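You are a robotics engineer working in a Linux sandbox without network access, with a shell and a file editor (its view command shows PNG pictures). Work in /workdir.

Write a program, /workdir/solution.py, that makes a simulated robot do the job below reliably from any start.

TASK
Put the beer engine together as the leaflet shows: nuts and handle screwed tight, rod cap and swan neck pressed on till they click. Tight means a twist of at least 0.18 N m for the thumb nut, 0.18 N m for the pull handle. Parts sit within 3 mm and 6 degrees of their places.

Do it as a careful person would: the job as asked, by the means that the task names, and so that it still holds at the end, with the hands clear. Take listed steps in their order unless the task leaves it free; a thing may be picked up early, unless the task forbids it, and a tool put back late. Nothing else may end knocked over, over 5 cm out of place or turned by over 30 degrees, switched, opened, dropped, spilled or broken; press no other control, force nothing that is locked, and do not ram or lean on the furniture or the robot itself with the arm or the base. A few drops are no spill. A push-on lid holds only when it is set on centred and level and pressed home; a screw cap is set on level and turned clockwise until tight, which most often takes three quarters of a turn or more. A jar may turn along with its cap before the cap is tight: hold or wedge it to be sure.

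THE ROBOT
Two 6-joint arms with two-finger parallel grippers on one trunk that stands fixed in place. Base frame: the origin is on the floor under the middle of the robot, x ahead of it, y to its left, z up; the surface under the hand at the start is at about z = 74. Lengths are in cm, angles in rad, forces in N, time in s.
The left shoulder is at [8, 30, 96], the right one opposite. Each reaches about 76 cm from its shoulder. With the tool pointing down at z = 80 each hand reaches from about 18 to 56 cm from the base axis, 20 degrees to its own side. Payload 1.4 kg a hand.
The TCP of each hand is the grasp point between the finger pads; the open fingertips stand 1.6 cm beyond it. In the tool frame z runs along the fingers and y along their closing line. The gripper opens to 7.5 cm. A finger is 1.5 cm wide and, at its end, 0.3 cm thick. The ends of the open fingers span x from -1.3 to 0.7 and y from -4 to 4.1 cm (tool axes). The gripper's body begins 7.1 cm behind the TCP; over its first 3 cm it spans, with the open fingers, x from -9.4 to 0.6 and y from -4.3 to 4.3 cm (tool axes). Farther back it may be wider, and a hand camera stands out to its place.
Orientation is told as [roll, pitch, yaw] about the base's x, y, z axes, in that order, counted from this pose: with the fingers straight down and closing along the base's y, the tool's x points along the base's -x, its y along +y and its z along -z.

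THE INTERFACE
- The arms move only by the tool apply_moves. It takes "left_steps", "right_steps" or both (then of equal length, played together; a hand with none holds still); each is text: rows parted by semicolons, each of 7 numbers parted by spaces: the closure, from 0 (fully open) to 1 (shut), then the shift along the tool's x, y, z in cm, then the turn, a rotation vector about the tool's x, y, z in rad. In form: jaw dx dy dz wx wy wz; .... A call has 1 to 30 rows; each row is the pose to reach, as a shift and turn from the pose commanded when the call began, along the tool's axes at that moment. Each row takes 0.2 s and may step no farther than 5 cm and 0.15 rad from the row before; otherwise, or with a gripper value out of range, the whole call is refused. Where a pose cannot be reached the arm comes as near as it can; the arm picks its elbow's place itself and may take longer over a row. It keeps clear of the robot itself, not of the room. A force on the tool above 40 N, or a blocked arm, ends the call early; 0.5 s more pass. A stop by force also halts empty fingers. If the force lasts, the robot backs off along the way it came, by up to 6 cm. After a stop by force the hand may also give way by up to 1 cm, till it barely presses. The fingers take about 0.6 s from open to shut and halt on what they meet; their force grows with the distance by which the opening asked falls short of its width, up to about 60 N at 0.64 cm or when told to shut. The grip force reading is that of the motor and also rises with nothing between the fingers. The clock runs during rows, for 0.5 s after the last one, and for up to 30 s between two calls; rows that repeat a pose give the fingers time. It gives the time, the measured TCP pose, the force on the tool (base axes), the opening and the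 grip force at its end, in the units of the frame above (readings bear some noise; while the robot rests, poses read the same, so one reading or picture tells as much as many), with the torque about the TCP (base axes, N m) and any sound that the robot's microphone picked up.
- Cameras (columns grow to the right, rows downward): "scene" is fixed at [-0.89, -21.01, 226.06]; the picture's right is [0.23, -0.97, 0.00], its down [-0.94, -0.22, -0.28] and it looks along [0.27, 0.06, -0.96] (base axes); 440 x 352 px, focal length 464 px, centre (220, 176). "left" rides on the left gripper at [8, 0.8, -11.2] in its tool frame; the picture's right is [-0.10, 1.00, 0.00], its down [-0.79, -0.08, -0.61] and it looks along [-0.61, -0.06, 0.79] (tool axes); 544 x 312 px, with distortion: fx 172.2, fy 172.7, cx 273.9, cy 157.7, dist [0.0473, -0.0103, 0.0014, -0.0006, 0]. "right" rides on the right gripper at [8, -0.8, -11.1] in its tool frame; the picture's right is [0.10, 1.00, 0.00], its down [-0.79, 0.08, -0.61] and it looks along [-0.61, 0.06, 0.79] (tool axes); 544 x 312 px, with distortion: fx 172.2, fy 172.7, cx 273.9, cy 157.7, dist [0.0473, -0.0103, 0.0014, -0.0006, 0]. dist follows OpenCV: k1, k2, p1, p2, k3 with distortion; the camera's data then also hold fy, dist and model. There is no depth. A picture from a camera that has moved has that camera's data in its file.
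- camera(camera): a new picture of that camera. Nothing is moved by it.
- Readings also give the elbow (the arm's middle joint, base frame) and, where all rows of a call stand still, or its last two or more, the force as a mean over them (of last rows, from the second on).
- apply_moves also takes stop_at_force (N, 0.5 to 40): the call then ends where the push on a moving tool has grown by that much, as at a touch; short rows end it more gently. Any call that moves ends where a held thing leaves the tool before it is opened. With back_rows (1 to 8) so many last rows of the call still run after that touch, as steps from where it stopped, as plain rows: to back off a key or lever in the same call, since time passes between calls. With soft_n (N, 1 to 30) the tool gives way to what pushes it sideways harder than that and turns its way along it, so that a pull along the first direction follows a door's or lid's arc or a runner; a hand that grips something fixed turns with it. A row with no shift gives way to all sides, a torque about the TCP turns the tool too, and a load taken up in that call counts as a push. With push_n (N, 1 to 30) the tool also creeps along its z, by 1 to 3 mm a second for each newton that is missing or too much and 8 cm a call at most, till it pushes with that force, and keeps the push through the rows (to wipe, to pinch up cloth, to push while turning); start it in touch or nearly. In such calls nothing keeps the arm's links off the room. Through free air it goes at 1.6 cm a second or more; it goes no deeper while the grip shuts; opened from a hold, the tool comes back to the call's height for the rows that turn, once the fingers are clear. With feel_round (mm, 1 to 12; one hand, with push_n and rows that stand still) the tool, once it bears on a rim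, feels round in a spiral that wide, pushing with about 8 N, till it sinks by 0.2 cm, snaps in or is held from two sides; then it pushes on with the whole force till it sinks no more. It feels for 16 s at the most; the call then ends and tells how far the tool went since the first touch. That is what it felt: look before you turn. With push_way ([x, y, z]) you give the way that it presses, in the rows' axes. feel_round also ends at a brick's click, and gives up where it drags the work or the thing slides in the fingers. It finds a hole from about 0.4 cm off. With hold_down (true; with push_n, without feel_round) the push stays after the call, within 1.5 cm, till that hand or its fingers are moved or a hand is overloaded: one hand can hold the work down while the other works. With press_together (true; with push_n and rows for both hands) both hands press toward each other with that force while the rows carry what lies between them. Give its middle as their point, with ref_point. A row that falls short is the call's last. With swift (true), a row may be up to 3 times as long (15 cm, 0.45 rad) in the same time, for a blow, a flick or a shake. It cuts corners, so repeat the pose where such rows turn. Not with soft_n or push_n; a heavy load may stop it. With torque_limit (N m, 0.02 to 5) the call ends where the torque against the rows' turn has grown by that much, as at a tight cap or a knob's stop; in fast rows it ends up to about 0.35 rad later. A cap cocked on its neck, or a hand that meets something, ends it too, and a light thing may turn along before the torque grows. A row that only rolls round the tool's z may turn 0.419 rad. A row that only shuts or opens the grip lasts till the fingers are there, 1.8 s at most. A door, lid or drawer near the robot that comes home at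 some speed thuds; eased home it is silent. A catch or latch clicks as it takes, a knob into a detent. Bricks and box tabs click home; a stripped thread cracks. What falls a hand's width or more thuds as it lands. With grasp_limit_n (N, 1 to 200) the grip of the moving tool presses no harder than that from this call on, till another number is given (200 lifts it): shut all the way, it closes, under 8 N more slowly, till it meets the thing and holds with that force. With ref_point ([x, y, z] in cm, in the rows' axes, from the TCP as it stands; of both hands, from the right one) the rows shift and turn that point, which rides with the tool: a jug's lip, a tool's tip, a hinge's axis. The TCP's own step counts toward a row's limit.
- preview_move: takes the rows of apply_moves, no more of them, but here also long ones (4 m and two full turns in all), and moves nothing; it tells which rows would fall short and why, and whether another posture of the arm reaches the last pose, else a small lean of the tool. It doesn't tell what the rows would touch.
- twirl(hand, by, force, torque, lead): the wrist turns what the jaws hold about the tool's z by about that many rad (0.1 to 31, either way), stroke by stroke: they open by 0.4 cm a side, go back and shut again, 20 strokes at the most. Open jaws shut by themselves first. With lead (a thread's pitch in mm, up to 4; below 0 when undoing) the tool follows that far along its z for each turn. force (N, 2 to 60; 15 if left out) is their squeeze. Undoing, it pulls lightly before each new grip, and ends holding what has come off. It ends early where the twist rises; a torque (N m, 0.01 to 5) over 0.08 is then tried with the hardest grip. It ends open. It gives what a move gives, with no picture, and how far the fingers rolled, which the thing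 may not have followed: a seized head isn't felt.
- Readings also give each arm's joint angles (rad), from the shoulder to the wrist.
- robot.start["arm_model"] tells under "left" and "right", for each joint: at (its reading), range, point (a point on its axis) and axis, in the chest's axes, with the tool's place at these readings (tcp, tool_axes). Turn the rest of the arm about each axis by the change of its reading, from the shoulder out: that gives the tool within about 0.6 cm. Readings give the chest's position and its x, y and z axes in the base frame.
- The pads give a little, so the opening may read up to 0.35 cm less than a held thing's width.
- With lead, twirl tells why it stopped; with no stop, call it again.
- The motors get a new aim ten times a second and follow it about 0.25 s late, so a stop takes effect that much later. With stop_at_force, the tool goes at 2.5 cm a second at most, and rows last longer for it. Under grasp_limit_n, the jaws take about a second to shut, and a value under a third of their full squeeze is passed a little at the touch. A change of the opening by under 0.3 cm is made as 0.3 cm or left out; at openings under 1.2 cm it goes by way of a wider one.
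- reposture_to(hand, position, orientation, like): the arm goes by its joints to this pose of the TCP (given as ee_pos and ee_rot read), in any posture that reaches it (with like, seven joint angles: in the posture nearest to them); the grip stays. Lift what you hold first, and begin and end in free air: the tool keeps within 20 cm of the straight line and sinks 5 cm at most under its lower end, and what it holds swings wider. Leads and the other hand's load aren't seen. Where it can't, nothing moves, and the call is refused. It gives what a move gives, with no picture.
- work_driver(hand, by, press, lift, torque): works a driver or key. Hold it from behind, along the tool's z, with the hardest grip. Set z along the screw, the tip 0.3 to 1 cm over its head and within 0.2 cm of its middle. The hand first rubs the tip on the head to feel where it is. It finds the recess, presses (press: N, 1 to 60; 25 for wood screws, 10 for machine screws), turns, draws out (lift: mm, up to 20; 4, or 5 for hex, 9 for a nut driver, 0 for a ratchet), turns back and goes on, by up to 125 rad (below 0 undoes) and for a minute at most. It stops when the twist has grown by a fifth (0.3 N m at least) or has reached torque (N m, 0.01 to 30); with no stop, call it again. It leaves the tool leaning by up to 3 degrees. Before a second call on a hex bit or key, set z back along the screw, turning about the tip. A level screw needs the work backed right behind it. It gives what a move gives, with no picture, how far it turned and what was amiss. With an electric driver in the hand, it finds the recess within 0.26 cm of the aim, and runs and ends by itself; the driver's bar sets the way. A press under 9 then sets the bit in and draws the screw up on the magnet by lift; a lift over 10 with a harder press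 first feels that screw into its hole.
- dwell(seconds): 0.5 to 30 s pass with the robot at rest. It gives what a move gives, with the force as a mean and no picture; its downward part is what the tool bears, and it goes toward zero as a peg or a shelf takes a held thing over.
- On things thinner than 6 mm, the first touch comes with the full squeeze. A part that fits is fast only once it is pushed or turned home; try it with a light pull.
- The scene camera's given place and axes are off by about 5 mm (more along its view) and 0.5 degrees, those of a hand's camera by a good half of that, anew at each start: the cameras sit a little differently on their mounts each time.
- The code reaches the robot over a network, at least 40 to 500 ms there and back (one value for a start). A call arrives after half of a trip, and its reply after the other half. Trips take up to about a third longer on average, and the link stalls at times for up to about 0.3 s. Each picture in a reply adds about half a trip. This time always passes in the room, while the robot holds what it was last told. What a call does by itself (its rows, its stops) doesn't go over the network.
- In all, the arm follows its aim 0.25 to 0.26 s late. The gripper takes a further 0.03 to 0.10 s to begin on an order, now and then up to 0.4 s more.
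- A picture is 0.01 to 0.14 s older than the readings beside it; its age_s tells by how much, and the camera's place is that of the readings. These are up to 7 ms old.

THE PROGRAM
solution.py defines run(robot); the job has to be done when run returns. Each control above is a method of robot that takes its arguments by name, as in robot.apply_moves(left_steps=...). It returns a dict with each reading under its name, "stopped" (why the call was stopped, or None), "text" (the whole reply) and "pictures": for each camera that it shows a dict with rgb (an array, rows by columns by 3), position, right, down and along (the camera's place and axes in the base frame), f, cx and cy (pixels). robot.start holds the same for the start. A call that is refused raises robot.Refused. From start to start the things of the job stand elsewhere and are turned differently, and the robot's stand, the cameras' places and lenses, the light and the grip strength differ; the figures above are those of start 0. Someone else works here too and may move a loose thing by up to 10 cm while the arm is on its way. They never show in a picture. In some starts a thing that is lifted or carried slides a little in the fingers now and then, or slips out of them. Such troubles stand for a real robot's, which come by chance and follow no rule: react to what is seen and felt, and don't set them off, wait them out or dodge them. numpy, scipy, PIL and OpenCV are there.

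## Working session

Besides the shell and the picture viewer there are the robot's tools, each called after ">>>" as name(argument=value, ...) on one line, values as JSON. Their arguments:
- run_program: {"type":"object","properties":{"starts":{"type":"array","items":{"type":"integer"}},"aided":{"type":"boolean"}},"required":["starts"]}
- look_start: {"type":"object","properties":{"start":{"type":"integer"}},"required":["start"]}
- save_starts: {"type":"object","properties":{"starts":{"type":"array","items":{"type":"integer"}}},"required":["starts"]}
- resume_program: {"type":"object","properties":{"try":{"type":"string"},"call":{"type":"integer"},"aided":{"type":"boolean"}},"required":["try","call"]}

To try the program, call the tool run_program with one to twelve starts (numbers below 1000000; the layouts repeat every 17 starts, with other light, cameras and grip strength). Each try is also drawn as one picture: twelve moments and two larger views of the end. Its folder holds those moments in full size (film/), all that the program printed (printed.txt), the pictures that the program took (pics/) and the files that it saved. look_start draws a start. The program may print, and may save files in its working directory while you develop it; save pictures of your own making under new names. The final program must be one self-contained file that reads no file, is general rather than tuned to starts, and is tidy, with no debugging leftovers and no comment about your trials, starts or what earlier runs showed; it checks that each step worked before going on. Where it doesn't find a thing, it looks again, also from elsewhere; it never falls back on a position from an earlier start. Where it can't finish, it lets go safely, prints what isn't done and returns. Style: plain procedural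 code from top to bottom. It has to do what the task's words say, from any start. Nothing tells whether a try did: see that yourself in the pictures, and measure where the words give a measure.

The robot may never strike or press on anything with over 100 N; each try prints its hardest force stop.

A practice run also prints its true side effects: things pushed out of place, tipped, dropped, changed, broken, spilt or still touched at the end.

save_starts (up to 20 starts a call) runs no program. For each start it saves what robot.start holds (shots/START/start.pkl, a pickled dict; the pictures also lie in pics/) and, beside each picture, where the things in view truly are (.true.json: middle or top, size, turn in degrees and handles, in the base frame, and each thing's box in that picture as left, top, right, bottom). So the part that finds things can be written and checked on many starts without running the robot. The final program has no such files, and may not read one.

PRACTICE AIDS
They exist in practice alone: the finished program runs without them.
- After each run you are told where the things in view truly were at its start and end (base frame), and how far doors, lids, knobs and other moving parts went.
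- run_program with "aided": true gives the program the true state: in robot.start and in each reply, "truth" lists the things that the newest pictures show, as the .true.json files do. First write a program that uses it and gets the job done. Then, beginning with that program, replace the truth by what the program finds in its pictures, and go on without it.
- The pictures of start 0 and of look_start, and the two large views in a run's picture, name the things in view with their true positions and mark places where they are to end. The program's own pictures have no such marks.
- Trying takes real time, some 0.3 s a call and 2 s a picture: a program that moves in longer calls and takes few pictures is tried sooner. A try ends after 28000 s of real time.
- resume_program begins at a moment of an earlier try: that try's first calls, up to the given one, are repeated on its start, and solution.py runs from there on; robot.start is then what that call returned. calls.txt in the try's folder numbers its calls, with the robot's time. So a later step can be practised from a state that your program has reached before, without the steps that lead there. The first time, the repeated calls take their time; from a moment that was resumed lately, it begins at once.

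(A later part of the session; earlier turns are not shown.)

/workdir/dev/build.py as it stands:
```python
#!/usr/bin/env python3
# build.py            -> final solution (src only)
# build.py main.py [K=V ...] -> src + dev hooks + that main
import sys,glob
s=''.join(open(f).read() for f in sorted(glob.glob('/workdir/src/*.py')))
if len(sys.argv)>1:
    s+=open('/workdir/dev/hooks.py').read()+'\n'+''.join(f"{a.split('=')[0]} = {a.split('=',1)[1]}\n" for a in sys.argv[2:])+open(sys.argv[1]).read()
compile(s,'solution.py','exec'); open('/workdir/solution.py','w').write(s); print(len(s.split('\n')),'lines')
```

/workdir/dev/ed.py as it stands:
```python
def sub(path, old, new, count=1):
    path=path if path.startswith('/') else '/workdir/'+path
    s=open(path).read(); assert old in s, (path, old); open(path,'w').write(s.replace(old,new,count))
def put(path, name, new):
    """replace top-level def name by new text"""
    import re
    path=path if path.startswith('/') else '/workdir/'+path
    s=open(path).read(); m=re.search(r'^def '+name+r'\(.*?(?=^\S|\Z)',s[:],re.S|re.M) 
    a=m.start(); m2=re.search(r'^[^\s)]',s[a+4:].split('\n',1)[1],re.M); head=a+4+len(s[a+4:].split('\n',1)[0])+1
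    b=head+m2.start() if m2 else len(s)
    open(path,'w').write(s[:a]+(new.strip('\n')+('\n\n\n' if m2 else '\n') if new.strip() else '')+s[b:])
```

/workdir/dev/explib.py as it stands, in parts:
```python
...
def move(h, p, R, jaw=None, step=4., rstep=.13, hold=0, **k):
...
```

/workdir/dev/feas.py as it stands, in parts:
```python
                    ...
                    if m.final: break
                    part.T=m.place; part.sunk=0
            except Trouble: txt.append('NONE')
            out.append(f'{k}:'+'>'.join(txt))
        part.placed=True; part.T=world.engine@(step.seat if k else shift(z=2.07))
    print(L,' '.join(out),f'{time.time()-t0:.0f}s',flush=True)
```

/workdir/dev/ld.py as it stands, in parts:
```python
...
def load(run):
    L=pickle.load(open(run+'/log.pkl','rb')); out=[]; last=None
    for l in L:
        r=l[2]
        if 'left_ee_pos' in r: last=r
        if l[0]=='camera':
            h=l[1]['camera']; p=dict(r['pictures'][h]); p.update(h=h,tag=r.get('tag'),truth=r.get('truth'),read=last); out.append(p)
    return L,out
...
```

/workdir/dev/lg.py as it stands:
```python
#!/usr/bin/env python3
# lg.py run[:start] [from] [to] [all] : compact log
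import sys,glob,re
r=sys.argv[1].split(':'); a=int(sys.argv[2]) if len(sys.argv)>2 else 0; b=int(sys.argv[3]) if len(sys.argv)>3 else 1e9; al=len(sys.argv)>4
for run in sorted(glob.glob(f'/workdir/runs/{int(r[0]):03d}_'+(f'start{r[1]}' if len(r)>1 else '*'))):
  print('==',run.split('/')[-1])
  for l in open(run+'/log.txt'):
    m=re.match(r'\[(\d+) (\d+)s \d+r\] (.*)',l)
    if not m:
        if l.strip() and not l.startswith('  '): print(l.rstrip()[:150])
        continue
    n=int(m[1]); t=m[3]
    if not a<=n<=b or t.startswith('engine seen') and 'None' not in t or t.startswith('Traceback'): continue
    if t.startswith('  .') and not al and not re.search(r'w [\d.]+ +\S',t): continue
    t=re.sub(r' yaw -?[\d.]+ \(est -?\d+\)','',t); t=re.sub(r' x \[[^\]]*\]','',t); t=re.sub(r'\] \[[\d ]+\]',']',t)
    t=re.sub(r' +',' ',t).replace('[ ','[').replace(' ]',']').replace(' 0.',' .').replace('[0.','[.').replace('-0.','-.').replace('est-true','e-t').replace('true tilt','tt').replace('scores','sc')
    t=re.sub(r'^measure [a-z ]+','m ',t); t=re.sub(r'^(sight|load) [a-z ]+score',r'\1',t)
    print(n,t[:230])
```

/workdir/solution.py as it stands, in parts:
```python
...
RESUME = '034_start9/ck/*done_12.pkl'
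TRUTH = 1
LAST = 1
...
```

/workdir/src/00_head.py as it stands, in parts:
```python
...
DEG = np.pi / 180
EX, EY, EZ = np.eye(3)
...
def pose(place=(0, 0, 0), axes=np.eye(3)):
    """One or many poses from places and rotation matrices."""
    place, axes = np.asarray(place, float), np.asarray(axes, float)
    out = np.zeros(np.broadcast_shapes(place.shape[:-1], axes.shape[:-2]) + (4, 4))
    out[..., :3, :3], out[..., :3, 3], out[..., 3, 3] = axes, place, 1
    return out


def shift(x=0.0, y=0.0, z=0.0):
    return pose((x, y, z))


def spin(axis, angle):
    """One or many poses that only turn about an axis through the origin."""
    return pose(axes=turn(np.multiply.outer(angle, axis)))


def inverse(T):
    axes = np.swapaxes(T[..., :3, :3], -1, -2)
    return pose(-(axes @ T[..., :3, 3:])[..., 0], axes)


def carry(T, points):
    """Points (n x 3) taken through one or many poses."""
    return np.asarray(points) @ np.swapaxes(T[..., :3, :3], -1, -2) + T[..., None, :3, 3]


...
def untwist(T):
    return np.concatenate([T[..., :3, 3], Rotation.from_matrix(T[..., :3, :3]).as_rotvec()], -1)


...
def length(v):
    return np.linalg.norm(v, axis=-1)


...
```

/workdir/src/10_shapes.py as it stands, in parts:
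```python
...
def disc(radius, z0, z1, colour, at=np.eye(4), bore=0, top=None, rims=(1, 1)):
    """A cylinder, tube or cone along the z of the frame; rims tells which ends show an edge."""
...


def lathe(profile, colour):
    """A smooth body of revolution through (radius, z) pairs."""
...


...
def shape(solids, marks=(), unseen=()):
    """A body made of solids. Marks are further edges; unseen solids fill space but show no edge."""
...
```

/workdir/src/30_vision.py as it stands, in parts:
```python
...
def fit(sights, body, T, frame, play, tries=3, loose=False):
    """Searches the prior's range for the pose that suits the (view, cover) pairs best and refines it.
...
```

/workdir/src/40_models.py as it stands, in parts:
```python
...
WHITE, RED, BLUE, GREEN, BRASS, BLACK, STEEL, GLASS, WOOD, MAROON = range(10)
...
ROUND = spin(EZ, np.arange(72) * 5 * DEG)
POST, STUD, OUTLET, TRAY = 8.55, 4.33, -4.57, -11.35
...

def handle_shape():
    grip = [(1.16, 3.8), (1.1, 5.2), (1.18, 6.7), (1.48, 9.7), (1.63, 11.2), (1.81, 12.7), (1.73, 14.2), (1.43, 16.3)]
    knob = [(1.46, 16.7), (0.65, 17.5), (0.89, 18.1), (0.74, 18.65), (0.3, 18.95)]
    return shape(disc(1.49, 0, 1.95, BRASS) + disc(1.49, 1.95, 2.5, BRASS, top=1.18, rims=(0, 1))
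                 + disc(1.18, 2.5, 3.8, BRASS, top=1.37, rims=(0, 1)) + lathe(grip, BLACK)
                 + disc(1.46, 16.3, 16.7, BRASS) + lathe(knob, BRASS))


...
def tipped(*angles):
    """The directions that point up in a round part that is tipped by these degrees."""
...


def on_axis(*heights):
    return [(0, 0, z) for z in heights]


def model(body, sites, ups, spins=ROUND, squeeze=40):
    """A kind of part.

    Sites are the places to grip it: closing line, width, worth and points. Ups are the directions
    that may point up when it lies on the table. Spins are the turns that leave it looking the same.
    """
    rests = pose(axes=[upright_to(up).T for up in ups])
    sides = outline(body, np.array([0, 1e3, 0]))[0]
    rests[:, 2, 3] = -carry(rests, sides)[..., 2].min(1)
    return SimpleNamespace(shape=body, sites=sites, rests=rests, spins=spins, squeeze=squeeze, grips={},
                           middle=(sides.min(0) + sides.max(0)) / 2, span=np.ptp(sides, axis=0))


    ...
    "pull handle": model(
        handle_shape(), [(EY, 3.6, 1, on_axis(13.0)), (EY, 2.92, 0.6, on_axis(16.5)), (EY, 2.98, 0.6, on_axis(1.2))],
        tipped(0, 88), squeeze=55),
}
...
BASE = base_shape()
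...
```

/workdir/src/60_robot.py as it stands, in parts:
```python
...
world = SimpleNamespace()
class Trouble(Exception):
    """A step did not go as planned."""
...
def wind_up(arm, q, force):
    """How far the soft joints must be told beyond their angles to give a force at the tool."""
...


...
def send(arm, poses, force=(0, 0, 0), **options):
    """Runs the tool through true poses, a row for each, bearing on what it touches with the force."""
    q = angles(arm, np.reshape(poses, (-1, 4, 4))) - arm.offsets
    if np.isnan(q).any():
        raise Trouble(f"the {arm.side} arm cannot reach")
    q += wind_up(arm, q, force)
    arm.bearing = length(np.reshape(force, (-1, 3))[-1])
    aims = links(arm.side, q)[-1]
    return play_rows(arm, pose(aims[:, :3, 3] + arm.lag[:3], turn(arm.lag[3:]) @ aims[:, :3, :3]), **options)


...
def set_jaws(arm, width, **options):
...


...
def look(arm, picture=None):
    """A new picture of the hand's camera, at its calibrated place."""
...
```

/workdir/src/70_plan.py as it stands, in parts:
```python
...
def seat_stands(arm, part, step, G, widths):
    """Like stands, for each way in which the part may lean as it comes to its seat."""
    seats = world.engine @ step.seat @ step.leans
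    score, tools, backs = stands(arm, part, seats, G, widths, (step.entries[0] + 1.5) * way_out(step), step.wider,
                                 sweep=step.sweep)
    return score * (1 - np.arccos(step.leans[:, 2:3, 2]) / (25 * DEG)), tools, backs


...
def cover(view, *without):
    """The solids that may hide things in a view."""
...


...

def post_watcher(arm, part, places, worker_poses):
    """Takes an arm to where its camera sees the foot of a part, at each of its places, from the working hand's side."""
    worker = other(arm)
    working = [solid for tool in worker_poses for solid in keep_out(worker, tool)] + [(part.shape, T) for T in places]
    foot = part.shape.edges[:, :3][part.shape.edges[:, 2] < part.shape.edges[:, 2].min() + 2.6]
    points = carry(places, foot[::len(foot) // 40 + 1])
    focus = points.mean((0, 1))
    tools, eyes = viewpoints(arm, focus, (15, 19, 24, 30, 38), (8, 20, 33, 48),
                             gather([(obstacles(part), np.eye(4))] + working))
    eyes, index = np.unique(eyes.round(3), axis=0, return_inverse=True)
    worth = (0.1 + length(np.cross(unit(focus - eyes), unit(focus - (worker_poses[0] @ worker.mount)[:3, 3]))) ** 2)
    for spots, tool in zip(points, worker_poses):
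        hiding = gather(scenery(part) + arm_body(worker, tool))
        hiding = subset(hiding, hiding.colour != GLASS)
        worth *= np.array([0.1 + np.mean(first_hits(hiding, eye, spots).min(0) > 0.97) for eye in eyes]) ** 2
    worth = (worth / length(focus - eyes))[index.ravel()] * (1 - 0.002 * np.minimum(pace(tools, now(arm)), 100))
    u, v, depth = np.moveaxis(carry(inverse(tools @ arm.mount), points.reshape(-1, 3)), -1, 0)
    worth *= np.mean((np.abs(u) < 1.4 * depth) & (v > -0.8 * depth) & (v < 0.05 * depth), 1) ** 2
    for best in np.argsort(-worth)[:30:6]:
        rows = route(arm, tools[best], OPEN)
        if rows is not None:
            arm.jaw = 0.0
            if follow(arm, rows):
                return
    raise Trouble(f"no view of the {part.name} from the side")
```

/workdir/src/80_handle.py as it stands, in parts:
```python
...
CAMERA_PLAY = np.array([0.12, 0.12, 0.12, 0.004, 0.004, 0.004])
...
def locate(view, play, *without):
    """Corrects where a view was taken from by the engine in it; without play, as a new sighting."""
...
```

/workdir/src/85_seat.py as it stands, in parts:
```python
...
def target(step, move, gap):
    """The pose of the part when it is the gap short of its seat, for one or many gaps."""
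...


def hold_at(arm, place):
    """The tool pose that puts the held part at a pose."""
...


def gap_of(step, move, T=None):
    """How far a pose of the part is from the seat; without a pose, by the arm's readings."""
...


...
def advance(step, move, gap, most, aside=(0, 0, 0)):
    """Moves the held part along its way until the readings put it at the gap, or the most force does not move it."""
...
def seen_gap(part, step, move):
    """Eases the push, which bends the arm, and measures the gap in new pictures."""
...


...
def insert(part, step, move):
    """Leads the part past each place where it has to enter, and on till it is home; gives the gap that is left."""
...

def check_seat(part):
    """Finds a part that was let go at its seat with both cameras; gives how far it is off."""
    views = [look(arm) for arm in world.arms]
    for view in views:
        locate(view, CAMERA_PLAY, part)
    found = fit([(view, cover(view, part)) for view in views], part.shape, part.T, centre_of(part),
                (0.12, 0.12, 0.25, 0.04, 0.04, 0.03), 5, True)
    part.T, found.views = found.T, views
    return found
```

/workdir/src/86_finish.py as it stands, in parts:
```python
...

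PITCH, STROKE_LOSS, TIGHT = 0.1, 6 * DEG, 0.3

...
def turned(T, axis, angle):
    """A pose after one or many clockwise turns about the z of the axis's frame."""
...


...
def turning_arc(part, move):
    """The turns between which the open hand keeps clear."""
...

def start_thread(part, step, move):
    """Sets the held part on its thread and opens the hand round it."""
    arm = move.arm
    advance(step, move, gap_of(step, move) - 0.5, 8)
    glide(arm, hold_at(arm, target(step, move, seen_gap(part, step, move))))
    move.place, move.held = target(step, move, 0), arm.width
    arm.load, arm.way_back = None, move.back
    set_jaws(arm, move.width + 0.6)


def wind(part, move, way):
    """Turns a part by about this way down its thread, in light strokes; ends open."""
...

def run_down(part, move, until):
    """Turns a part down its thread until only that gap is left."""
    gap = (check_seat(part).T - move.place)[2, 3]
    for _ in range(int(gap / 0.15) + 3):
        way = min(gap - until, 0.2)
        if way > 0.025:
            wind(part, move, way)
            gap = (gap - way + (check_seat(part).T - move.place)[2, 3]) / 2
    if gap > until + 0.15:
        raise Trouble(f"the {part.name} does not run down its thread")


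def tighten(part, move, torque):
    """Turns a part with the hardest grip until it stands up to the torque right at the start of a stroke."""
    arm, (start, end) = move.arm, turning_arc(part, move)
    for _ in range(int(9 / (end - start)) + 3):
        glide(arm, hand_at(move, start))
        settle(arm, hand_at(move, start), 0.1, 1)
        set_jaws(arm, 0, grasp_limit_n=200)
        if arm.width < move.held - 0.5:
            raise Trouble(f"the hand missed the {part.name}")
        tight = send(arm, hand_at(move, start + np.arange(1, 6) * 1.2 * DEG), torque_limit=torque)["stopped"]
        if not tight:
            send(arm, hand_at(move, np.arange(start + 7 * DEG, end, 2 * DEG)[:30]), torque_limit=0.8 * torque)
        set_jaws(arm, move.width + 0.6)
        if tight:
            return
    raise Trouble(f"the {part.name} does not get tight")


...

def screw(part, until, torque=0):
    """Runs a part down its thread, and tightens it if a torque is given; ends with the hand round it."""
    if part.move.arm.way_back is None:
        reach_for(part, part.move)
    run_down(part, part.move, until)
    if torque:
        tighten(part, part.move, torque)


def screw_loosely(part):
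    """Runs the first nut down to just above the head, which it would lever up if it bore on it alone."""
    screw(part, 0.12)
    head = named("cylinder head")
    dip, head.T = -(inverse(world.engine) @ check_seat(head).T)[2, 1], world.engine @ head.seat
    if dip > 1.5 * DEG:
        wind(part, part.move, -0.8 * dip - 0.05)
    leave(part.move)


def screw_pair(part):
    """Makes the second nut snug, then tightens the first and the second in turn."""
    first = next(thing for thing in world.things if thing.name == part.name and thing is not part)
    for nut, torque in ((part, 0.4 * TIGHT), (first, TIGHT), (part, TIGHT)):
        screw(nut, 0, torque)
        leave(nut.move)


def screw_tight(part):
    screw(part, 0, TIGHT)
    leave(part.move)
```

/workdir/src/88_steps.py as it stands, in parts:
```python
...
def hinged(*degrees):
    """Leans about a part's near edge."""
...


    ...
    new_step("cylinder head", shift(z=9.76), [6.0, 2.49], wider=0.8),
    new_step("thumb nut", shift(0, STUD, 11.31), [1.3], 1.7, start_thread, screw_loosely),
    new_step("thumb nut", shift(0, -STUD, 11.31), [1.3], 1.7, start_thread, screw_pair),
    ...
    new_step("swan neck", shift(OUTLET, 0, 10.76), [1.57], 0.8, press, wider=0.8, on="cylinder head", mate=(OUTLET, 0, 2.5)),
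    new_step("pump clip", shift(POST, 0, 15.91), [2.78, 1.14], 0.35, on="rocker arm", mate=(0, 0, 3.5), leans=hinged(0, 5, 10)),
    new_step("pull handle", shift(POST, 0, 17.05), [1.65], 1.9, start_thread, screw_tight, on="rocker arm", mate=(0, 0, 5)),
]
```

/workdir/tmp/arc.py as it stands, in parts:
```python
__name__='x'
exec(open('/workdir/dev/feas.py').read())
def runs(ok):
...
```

View /workdir/tmp/a.png

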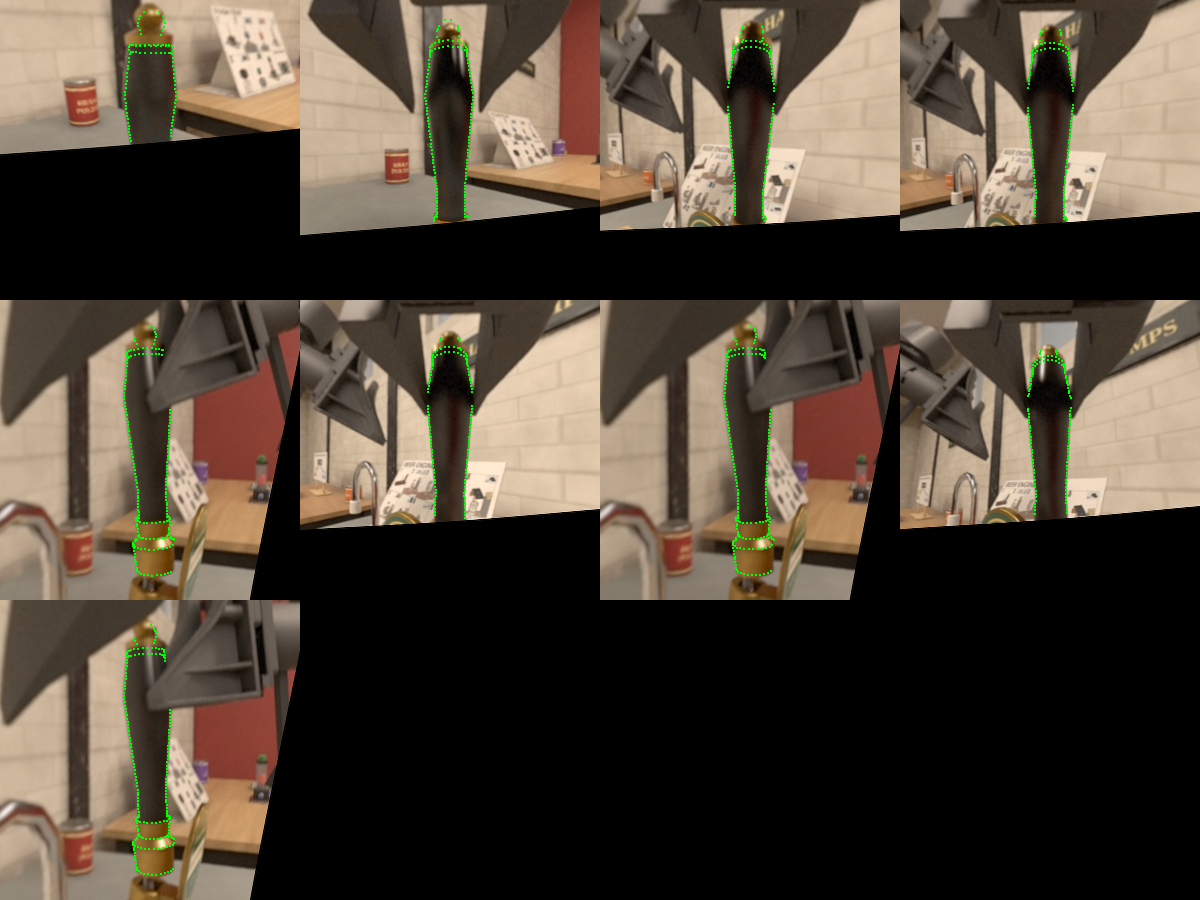

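```bash
cd /workdir && cat > tmp/e.py <<'E'
import sys; sys.path.insert(0,'dev')
from ed import *
put('src/40_models.py','handle_shape','''def handle_shape():
    grip = [(1.13, 4.0), (1.09, 6.2), (1.46, 9.8), (1.82, 13.5), (1.41, 16.5)]
    knob = [(0.6, 17.45), (0.88, 18.15), (0.7, 18.7), (0.3, 19.0)]
    return shape(disc(1.48, 0, 2.05, BRASS, top=1.65) + disc(1.65, 2.05, 2.68, BRASS, top=1.18, rims=(0, 1))
                 + disc(1.18, 2.68, 4.0, BRASS, top=1.34, rims=(0, 1)) + lathe(grip, BLACK)
                 + disc(1.43, 16.5, 16.9, BRASS) + lathe(knob, BRASS))
''')
sub('src/40_models.py','[(EY, 3.6, 1, on_axis(13.0)), (EY, 2.92, 0.6, on_axis(16.5)), (EY, 2.98, 0.6, on_axis(1.2))],\n        tipped(0, 88), squeeze=55)','[(EY, 3.64, 1, on_axis(13.4)), (EY, 2.88, 0.6, on_axis(16.7)), (EY, 3.3, 0.6, on_axis(1.4))],\n        tipped(0, 89), squeeze=55, weight=2.3)')
sub('src/40_models.py','spins=ROUND, squeeze=40):','spins=ROUND, squeeze=40, weight=0):')
sub('src/40_models.py','squeeze=squeeze, grips={},','squeeze=squeeze, weight=weight, grips={},')
sub('src/60_robot.py','    q += wind_up(arm, q, force)\n','    q += wind_up(arm, q, force + (arm.load.kind.weight if arm.load else 0) * EZ)\n')
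put('src/86_finish.py','start_thread','''def start_thread(part, step, move):
    """Sets the held part on its thread, gives it a first turn and opens the hand round it."""
    arm = move.arm
    advance(step, move, gap_of(step, move) - 0.5, 8)
    tool = hold_at(arm, target(step, move, seen_gap(part, step, move)))
    move.place, move.held, arm.load, arm.way_back = target(step, move, 0), arm.width, None, move.back
    send(arm, turned(tool, move.place, np.arange(0, turning_arc(part, move)[1], 4 * DEG)))
    set_jaws(arm, move.width + 0.6)
''')
put('src/86_finish.py','run_down','''def thread_gap(part, move):
    """How far a part on its thread still is from its seat."""
    found = check_seat(part)
    off = inverse(move.place) @ found.T
    if found.score < 0.08 or length(off[:2, 3]) > 0.6 or off[2, 2] < np.cos(9 * DEG):
        raise Trouble(f"the {part.name} is not on its thread")
    part.T = move.place @ shift(z=off[2, 3])
    return off[2, 3]


def run_down(part, move, until):
    """Turns a part down its thread until only that gap is left."""
    gap = thread_gap(part, move)
    for _ in range(int(gap / 0.15) + 3):
        way = min(gap - until, 0.2)
        if way > 0.025:
            wind(part, move, way)
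            gap = (gap - way + thread_gap(part, move)) / 2
    if gap > until + 0.15:
        raise Trouble(f"the {part.name} does not run down its thread")
''')
put('src/85_seat.py','check_seat','''def check_seat(part):
    """Finds a part that was let go at its seat with both cameras; it may sit askew."""
    views = [look(arm) for arm in world.arms]
    for view in views:
        locate(view, CAMERA_PLAY, part)
    sights = [(view, cover(view, part)) for view in views]
    found = fit(sights, part.shape, part.T, part.T @ pose(part.kind.middle), (0.12, 0.12, 0.22, 0.03, 0.03, 0.03), 5, True)
    askew = fit(sights, part.shape, part.T, part.T, (0.25, 0.25, 0.5, 0.13, 0.13, 0.06), 8, True)
    found = askew if askew.score > found.score + 0.08 else found
    part.T, found.views = found.T, views
    return found
''')
sub('src/70_plan.py','''    worth *= np.mean((np.abs(u) < 1.4 * depth) & (v > -0.8 * depth) & (v < 0.05 * depth), 1) ** 2
''','''    worth *= in_picture(arm, tools, points.reshape(-1, 3)) ** 2
    worth *= 0.05 + np.minimum(in_picture(arm, tools, carry(world.engine, BASE.edges[::20, :3])), 0.6)
''')
sub('src/70_plan.py','''    u, v, depth = np.moveaxis(carry(inverse(tools @ arm.mount), points.reshape(-1, 3)), -1, 0)
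''','')
sub('src/70_plan.py','''def post_watcher(''','''def in_picture(arm, tools, points):
    """For each tool pose, the share of the points that the hand's camera shows beside the fingers."""
    u, v, depth = np.moveaxis(carry(inverse(tools @ arm.mount), points), -1, 0)
    return np.mean((np.abs(u) < 1.4 * depth) & (v > -0.8 * depth) & (v < 0.05 * depth), 1)


def post_watcher(''')
sub('src/70_plan.py','''    return score * (1 - np.arccos(step.leans[:, 2:3, 2]) / (25 * DEG)), tools, backs''','''    askew = length(untwist((step.leans[:, None] @ part.kind.spins).reshape(-1, 4, 4))[:, 3:]).reshape(len(seats), -1)
    return score * (1 - askew.min(1, keepdims=True) / (25 * DEG)), tools, backs''')
sub('src/88_steps.py','[1.3], 1.7,','[1.3], 0.95,',2)
sub('src/88_steps.py','[1.65], 1.9,','[1.65], 1.15,')
sub('src/88_steps.py','mate=(0, 0, 3.5), leans=hinged(0, 5, 10)),','mate=(0, 0, 3.5),\n             leans=np.concatenate([hinged(0, 3) @ spin(EZ, yaw * DEG) for yaw in (-3, 0, 3)])),')
sub('dev/feas.py',"part.sunk=0","part.lift=2.5*EZ")
sub('dev/feas.py',"(step.seat if k else shift(z=2.07))","step.seat")
E
python3 tmp/e.py; export OMP_NUM_THREADS=1; (python3 dev/feas.py 0,1,2,3,4,5,6,7 13,14 > tmp/f1.txt &  python3 dev/feas.py 8,9,10,11,12,13,14,15,16 13,14 > tmp/f2.txt; wait); cat tmp/f1.txt tmp/f2.txt
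```

```text
0 13:r0.61t50a84w0.34 14:r1.10t55a30w3.64 1s
1 13:r0.55t10a-40w0.34>l1.04t65a-90w0.34 14:r1.09t70a65w3.64 3s
2 13:r0.55t10a-60w0.34>r1.06t60a90w0.34 14:l1.10t65a-0w3.64 3s
3 13:r0.33t65a-0w6.86 14:r1.08t80a50w3.64 1s
4 13:r0.33t55a-0w6.86 14:r1.09t70a45w3.64 2s
5 13:r0.64t70a86w0.34 14:r1.10t70a40w3.64 1s
6 13:r0.38t30a82w0.34 14:r1.10t70a55w3.64 1s
7 13:r1.03t60a90w0.34 14:r1.09t60a40w3.64 1s
8 13:l0.92t70a-87w0.34 14:r1.10t70a55w3.64 1s
9 13:r0.41t70a86w0.34 14:r1.09t70a45w3.64 1s
10 13:r1.05t50a90w0.34 14:r1.09t65a50w3.64 1s
11 13:r0.29t65a-60w0.34>r0.59t40a83w0.34 14:r1.10t55a30w3.64 2s
12 13:r1.07t55a90w0.34 14:r1.09t60a45w3.64 1s
13 13:r0.61t40a89w0.34 14:r1.09t70a50w3.64 1s
14 13:r0.20t55a60w0.34>l0.56t70a-86w0.34 14:r1.08t80a55w3.64 2s
15 13:r0.33t65a-0w6.86 14:r1.10t70a30w3.64 0s
16 13:r0.18t30a100w0.34>r0.33t40a-0w6.86 14:r1.10t65a30w3.64 1s
```

```bash
cd /workdir && grep -n "weight" src/*.py | cut -c1-150 && grep -n "def thread_gap\|def in_picture\|askew = fit" src/*.py | cut -c1-120
python3 dev/build.py dev/m_run.py RESUME="'034_start9/ck/*done_12.pkl'" TRUTH=1 LAST=14
```

```text
src/30_vision.py:64:    """Looks along each normal for the picture's edge; gives its offset in pixels and a weight."""
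src/30_vision.py:119:            weights = 0.6 * clear / (1 + ((offsets - A @ step) / scale) ** 2) ** 2 / max(1, reach / 2) ** 2
src/30_vision.py:120:            known = A.T @ (A * weights[:, None]) + np.eye(len(x))
src/30_vision.py:121:            step = np.linalg.solve(known, A.T @ (weights * offsets) - x)
src/40_models.py:84:def model(body, sites, ups, spins=ROUND, squeeze=40, weight=0):
src/40_models.py:93:    return SimpleNamespace(shape=body, sites=sites, rests=rests, spins=spins, squeeze=squeeze, weight=weight, grips={},
src/40_models.py:149:        tipped(0, 89), squeeze=55, weight=2.3),
src/60_robot.py:106:    q += wind_up(arm, q, force + (arm.load.kind.weight if arm.load else 0) * EZ)
src/70_plan.py:311:def in_picture(arm, tools, points):
src/85_seat.py:128:    askew = fit(sights, part.shape, part.T, part.T, (0.25, 0.25, 0.5, 0.13, 0.13, 0.06), 8, True)
src/86_finish.py:79:def thread_gap(part, move):
2205 lines
```

>>> resume_program(try="034_start9", call=827, aided=true)

```text
start 9: the program ran to its end; ended at 1797 s after 169 calls; force stops 0; side effects: none; picture: runs/037_start9/film.png
truly, at the start (base frame, cm): inlet poppet middle [41.8, 34.7, 75.3], turned 56.0 degrees; sealing ring middle [54.5, -23.8, 77.0], turned -109.0 degrees; pump cylinder middle [45.7, 47.1, 77.7], turned -100.0 degrees; piston middle [35.9, 24.6, 80.0], turned -174.0 degrees; cylinder head middle [34.4, -21.4, 75.3], turned 64.0 degrees; gland bush middle [52.2, 8.4, 75.1], turned -81.0 degrees; rocker arm middle [32.6, -36.9, 76.6], turned 105.0 degrees; pivot pin middle [50.8, -31.0, 76.8], turned -109.0 degrees; drip catcher middle [44.6, 11.4, 75.0], turned 104.0 degrees; pump clip middle [61.0, -53.8, 78.2], turned -145.0 degrees; thumb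 nut middle [75.2, -20.8, 74.8], turned -41.0 degrees; thumb nut middle [47.8, -10.6, 74.8], turned -122.0 degrees; rod cap middle [39.2, 1.9, 74.9], turned -37.0 degrees; swan neck middle [63.2, 30.1, 82.6], turned -85.0 degrees; pull handle middle [51.9, -37.7, 85.5], turned -109.0 degrees; parts block middle [59.0, 32.8, 75.0], turned -85.0 degrees
truly, at the end (base frame, cm): sealing ring middle [62.0, -2.6, 76.4], turned 168.0 degrees; pump cylinder middle [62.1, -2.6, 80.4], turned -109.0 degrees; piston middle [62.1, -2.5, 83.8], turned 100.0 degrees; cylinder head middle [62.0, -1.0, 85.0], turned -90.0 degrees; gland bush middle [62.1, -2.5, 85.5], turned -95.0 degrees; rocker arm middle [62.1, -7.2, 90.2], turned -91.0 degrees; pivot pin middle [61.3, -10.9, 88.8], turned -90.0 degrees; drip catcher middle [62.0, 8.7, 77.2], turned 89.0 degrees; pump clip middle [61.3, -10.9, 94.2], turned -92.0 degrees; thumb nut middle [66.3, -2.5, 86.2], turned 22.0 degrees; thumb nut middle [57.7, -2.5, 86.2], turned 174.0 degrees; rod cap middle [62.2, -2.5, 89.6], turned -56.0 degrees; swan neck middle [61.9, 5.2, 93.0], turned -88.0 degrees; pull handle middle [62.0, -10.9, 100.7], turned -51.0 degrees; peg board middle [52.4, -30.0, 75.7], turned -109.0 degrees
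994 done
```

```bash
cd /workdir && python3 dev/lg.py 37 | cut -c1-190 | grep -v sight | head -50; grep -c . runs/037_start9/log.txt; python3 dev/lg.py 37 970 994 all | grep -E '^[0-9]+  \.' | cut -c1-170 | tail -12
```

```text
== 037_start9
827 STEP 13 pump clip
827 PLAN pump clip right score .36 final False width .34 tilt 50 az 80 G [-.65 -3.02 6.96]
837 load .46 [164] e-t [.08 -.1 .1] tt 1 z [75.9, 84.4]
843 PLAN pump clip right score .70 final True width .34 tilt 70 az 86 G [.59 -3.02 7.33]
854 load .33 [21] e-t [-.02 .15 -.02] tt 1 z [76.2, 84.7]
857 load .28 [21] e-t [.16 -.18 .06] tt 3 z [93.6, 102.3]
859 INHAND pump clip [.11 -.01 .14] [.2 .2 -.6]
859 m [8.26 .24 19.93] z[-.9 -3.] yaw-2.3 sc [.36 .36 . .39 .46 .2] e-t [.15 .12 .18] tt 3 z [93.6, 102.3] | sup [8.55 -.01 13.57] z[. -.] yaw-.2
862 m [8.59 .2 18.71] z[-1.1 -2.7] yaw-2.9 sc [.36 .31 .01 .39 .42 .2] e-t [.14 .12 .16] tt 2 z [92.4, 101.0] | sup [8.55 . 13.62] z[. -.] yaw-.3
865 m [8.65 -.05 19.11] z[-.4 -2.8] yaw-3.0 sc [.36 .38 .09 .39 .41 .22] e-t [.08 .11 .16] tt 2 z [92.8, 101.4] | sup [8.54 . 13.64] z[.1 -.1] yaw-.6
869 m [8.65 .09 18.16] z[-.3 -2.8] yaw-3.2 sc [.37 .35 .17 .39 .4 .21] e-t [.12 .1 .11] tt 2 z [91.9, 100.5] | sup [8.53 .02 13.67] z[.1 -.1] yaw-.7
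874 m [8.59 -.01 17.59] z[.2 -2.7] yaw-3.2 sc [.36 .38 .35 .4 .39 .22] e-t [.13 .12 .14] tt 2 z [91.2, 99.9] | sup [8.53 .02 13.66] z[.1 -.1] yaw-.9
881 m [8.65 .04 16.88] z[.4 -3.6] yaw-2.6 sc [.34 .35 .21 .4 .35 .25] e-t [.22 .14 .02] tt 4 z [90.6, 99.5] | sup [8.53 .03 13.68] z[.1 -.1] yaw-1.0
891 m [8.57 .05 16.22] z[1.3 -4.1] yaw-2.3 sc [.33 .33 .19 .4 .38 .25] e-t [.19 .15 -.05] tt 4 z [89.9, 98.8] | sup [8.52 .04 13.68] z[.1 -.1] yaw-1.0
891 SEATED pump clip .17 [8.57 .05 16.22] z[1.3 -4.1] yaw-2.3
896 CHECK pump clip [8.54 -.09 15.98] z[.7 .4] yaw0.1 sc [.37 .22] e-t [.37 .09 -.02] tt 4 z [89.9, 98.6]
896 STEP 14 pull handle
896 PLAN pull handle right score 1.09 final True width 3.64 tilt 70 az 40 G [-.73 . 13.45]
907 load .45 [146] e-t [.11 -.06 .15] tt 1 z [79.5, 98.6]
910 load .58 [139] e-t [.29 .15 .31] tt 1 z [93.1, 112.2]
912 engine seen right None
912 engine seen left None
912 INHAND pull handle [.38 -.03 .13] [.1 -.5 -.7]
912 m [8.68 -.17 19.3] z[-.2 .6] yaw130.2 sc [.08 .6 . .29 .5 .21] e-t [.22 .11 .13] tt 1 z [93.1, 112.2] | sup [8.53 .02 13.67] z[.2 -.1] yaw-1.1
915 m [8.59 -.04 18.84] z[-. .5] yaw130.2 sc [.03 .61 . .28 .46 .22] e-t [.33 .08 .07] tt 1 z [92.7, 111.8] | sup [8.52 .02 13.66] z[.2 -.1] yaw-1.1
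918 m [8.42 .05 18.05] z[-.1 .1] yaw129.9 sc [.04 .61 . .28 .45 .2] e-t [.25 .15 .07] tt 1 z [91.8, 110.9] | sup [8.53 . 13.64] z[.2 -.1] yaw-1.0
918 SEATED pull handle 1.0 [8.42 .05 18.05] z[-.1 .1] yaw129.9
925 m [8.49 .16 17.54] z[-.2 .] yaw129.7 sc [.13 .62 . .28 .37 .18] e-t [.25 .1 -.23] tt 1 z [91.7, 110.8] | sup [8.53 . 13.64] z[.2 -.1] yaw-1.0
929 CHECK pull handle [8.64 .13 17.64] z[-.3 -.6] yaw129.7 sc [.35 .66] e-t [.31 .06 -.14] tt 0 z [91.7, 110.7]
942 CHECK pull handle [8.61 -. 17.47] z[-. -.2] yaw130.0 sc [.34 .7] e-t [.25 .05 -.01] tt 0 z [91.4, 110.4]
955 CHECK pull handle [8.6 -.01 17.22] z[.1 .] yaw130.0 sc [.34 .7] e-t [.27 .04 -.06] tt 0 z [91.2, 110.2]
967 CHECK pull handle [8.61 .05 17.15] z[-.2 -.5] yaw130.0 sc [.33 .69] e-t [.26 .07 -.12] tt 0 z [91.2, 110.2]
973 CHECK pull handle [8.53 .1 17.2] z[-. -.3] yaw130.0 sc [.36 .65] e-t [.33 .12 -.07] tt 0 z [91.2, 110.2]
980 CHECK pull handle [8.56 .1 17.18] z[-.1 -.5] yaw130.0 sc [.34 .67] e-t [.29 .1 -.09] tt 0 z [91.2, 110.2]
986 CHECK pull handle [8.62 .02 17.17] z[-.2 -.5] yaw130.0 sc [.32 .69] e-t [.22 .07 -.11] tt 0 z [91.2, 110.2]
989  . r 5 {'torque_limit': .3} at [9.01 -.63 30.77] F [-3 -1 -2] w 3.62 stopped in row 3 (right hand): the torque grew by the amount asked; the commanded pose is now the measured one stoppe
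994 CHECK pull handle [8.67 .24 17.32] z[.1 -.8] yaw130.0 sc [.38 .67] e-t [.39 -.04 .05] tt 0 z [91.2, 110.2]
994 PRINT done
163
977  . r 24 {'grasp_limit_n': 200} at [8.24 -.73 30.65] F [-3 -3 -1] w 4.21 
978  . r 24 {'grasp_limit_n': 200} at [8.27 -.62 30.62] F [-1 0 1] w 4.21 
981  . r 2 at [8.12 -.59 30.6] F [-7 -6 -2] w 4.21 
982  . r 24 {'grasp_limit_n': 200} at [8.15 -.63 30.66] F [-2 -2 -1] w 4.22 
983  . r 24 {'grasp_limit_n': 200} at [8.07 -.58 30.69] F [-3 -3 -1] w 4.2 
984  . r 24 {'grasp_limit_n': 200} at [8.12 -.6 30.63] F [-2 -2 -2] w 4.21 
987  . r 15 at [9.17 -.46 30.72] F [-7 -1 -2] w 4.21 
988  . r 1 {'grasp_limit_n': 200} at [9.14 -.46 30.75] F [-2 0 0] w 3.62 
989  . r 5 {'torque_limit': .3} at [9.01 -.63 30.77] F [-3 -1 -2] w 3.62 stopped in row 3 (right hand): the torque grew by the amount asked; the commanded pose is now the
990  . r 1 at [9.08 -.53 30.83] F [-3 0 0] w 4.22 
991  . r 2 at [9.12 -.45 30.5] F [-4 -1 -2] w 4.22 
992  . r 4 at [11.32 -2.83 31.81] F [-2 -1 -3] w 4.22 
```

```bash
cd /workdir && python3 - <<'E'
import sys; sys.path.insert(0,'dev')
from ed import *
sub('src/40_models.py','weight=2.3','weight=3.8')
sub('src/88_steps.py','shift(POST, 0, 17.05), [1.65], 1.15,','shift(POST, 0, 17.12), [1.57], 1.0,')
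s=open('src/86_finish.py').read()
s=s.replace('''def run_down(part, move, until):
    """Turns a part down its thread until only that gap is left."""''','''def run_down(part, move):
    """Turns a part down its thread until it is nearly seated."""''').replace('min(gap - until, 0.2)','min(gap - LOOSE, 0.2)').replace('gap > until + 0.15','gap > LOOSE + 0.2')
s=s.replace('PITCH, STROKE_LOSS, TIGHT = 0.1, 6 * DEG, 0.3','PITCH, STROKE_LOSS, LOOSE, TIGHT = 0.1, 6 * DEG, 0.12, 0.3')
s=s.replace('range(int(9 / (end - start)) + 3)','range(int(25 / (end - start)) + 3)')
s=s.replace('def screw(part, until, torque=0)','def screw(part, torque=0)').replace('run_down(part, part.move, until)','run_down(part, part.move)').replace('screw(part, 0.12)','screw(part)').replace('screw(nut, 0, torque)','screw(nut, torque)').replace('screw(part, 0, TIGHT)','screw(part, TIGHT)')
open('src/86_finish.py','w').write(s)
E
python3 dev/build.py dev/m_run.py RESUME=None TRUTH=1 LAST=14
```

```text
2205 lines
```

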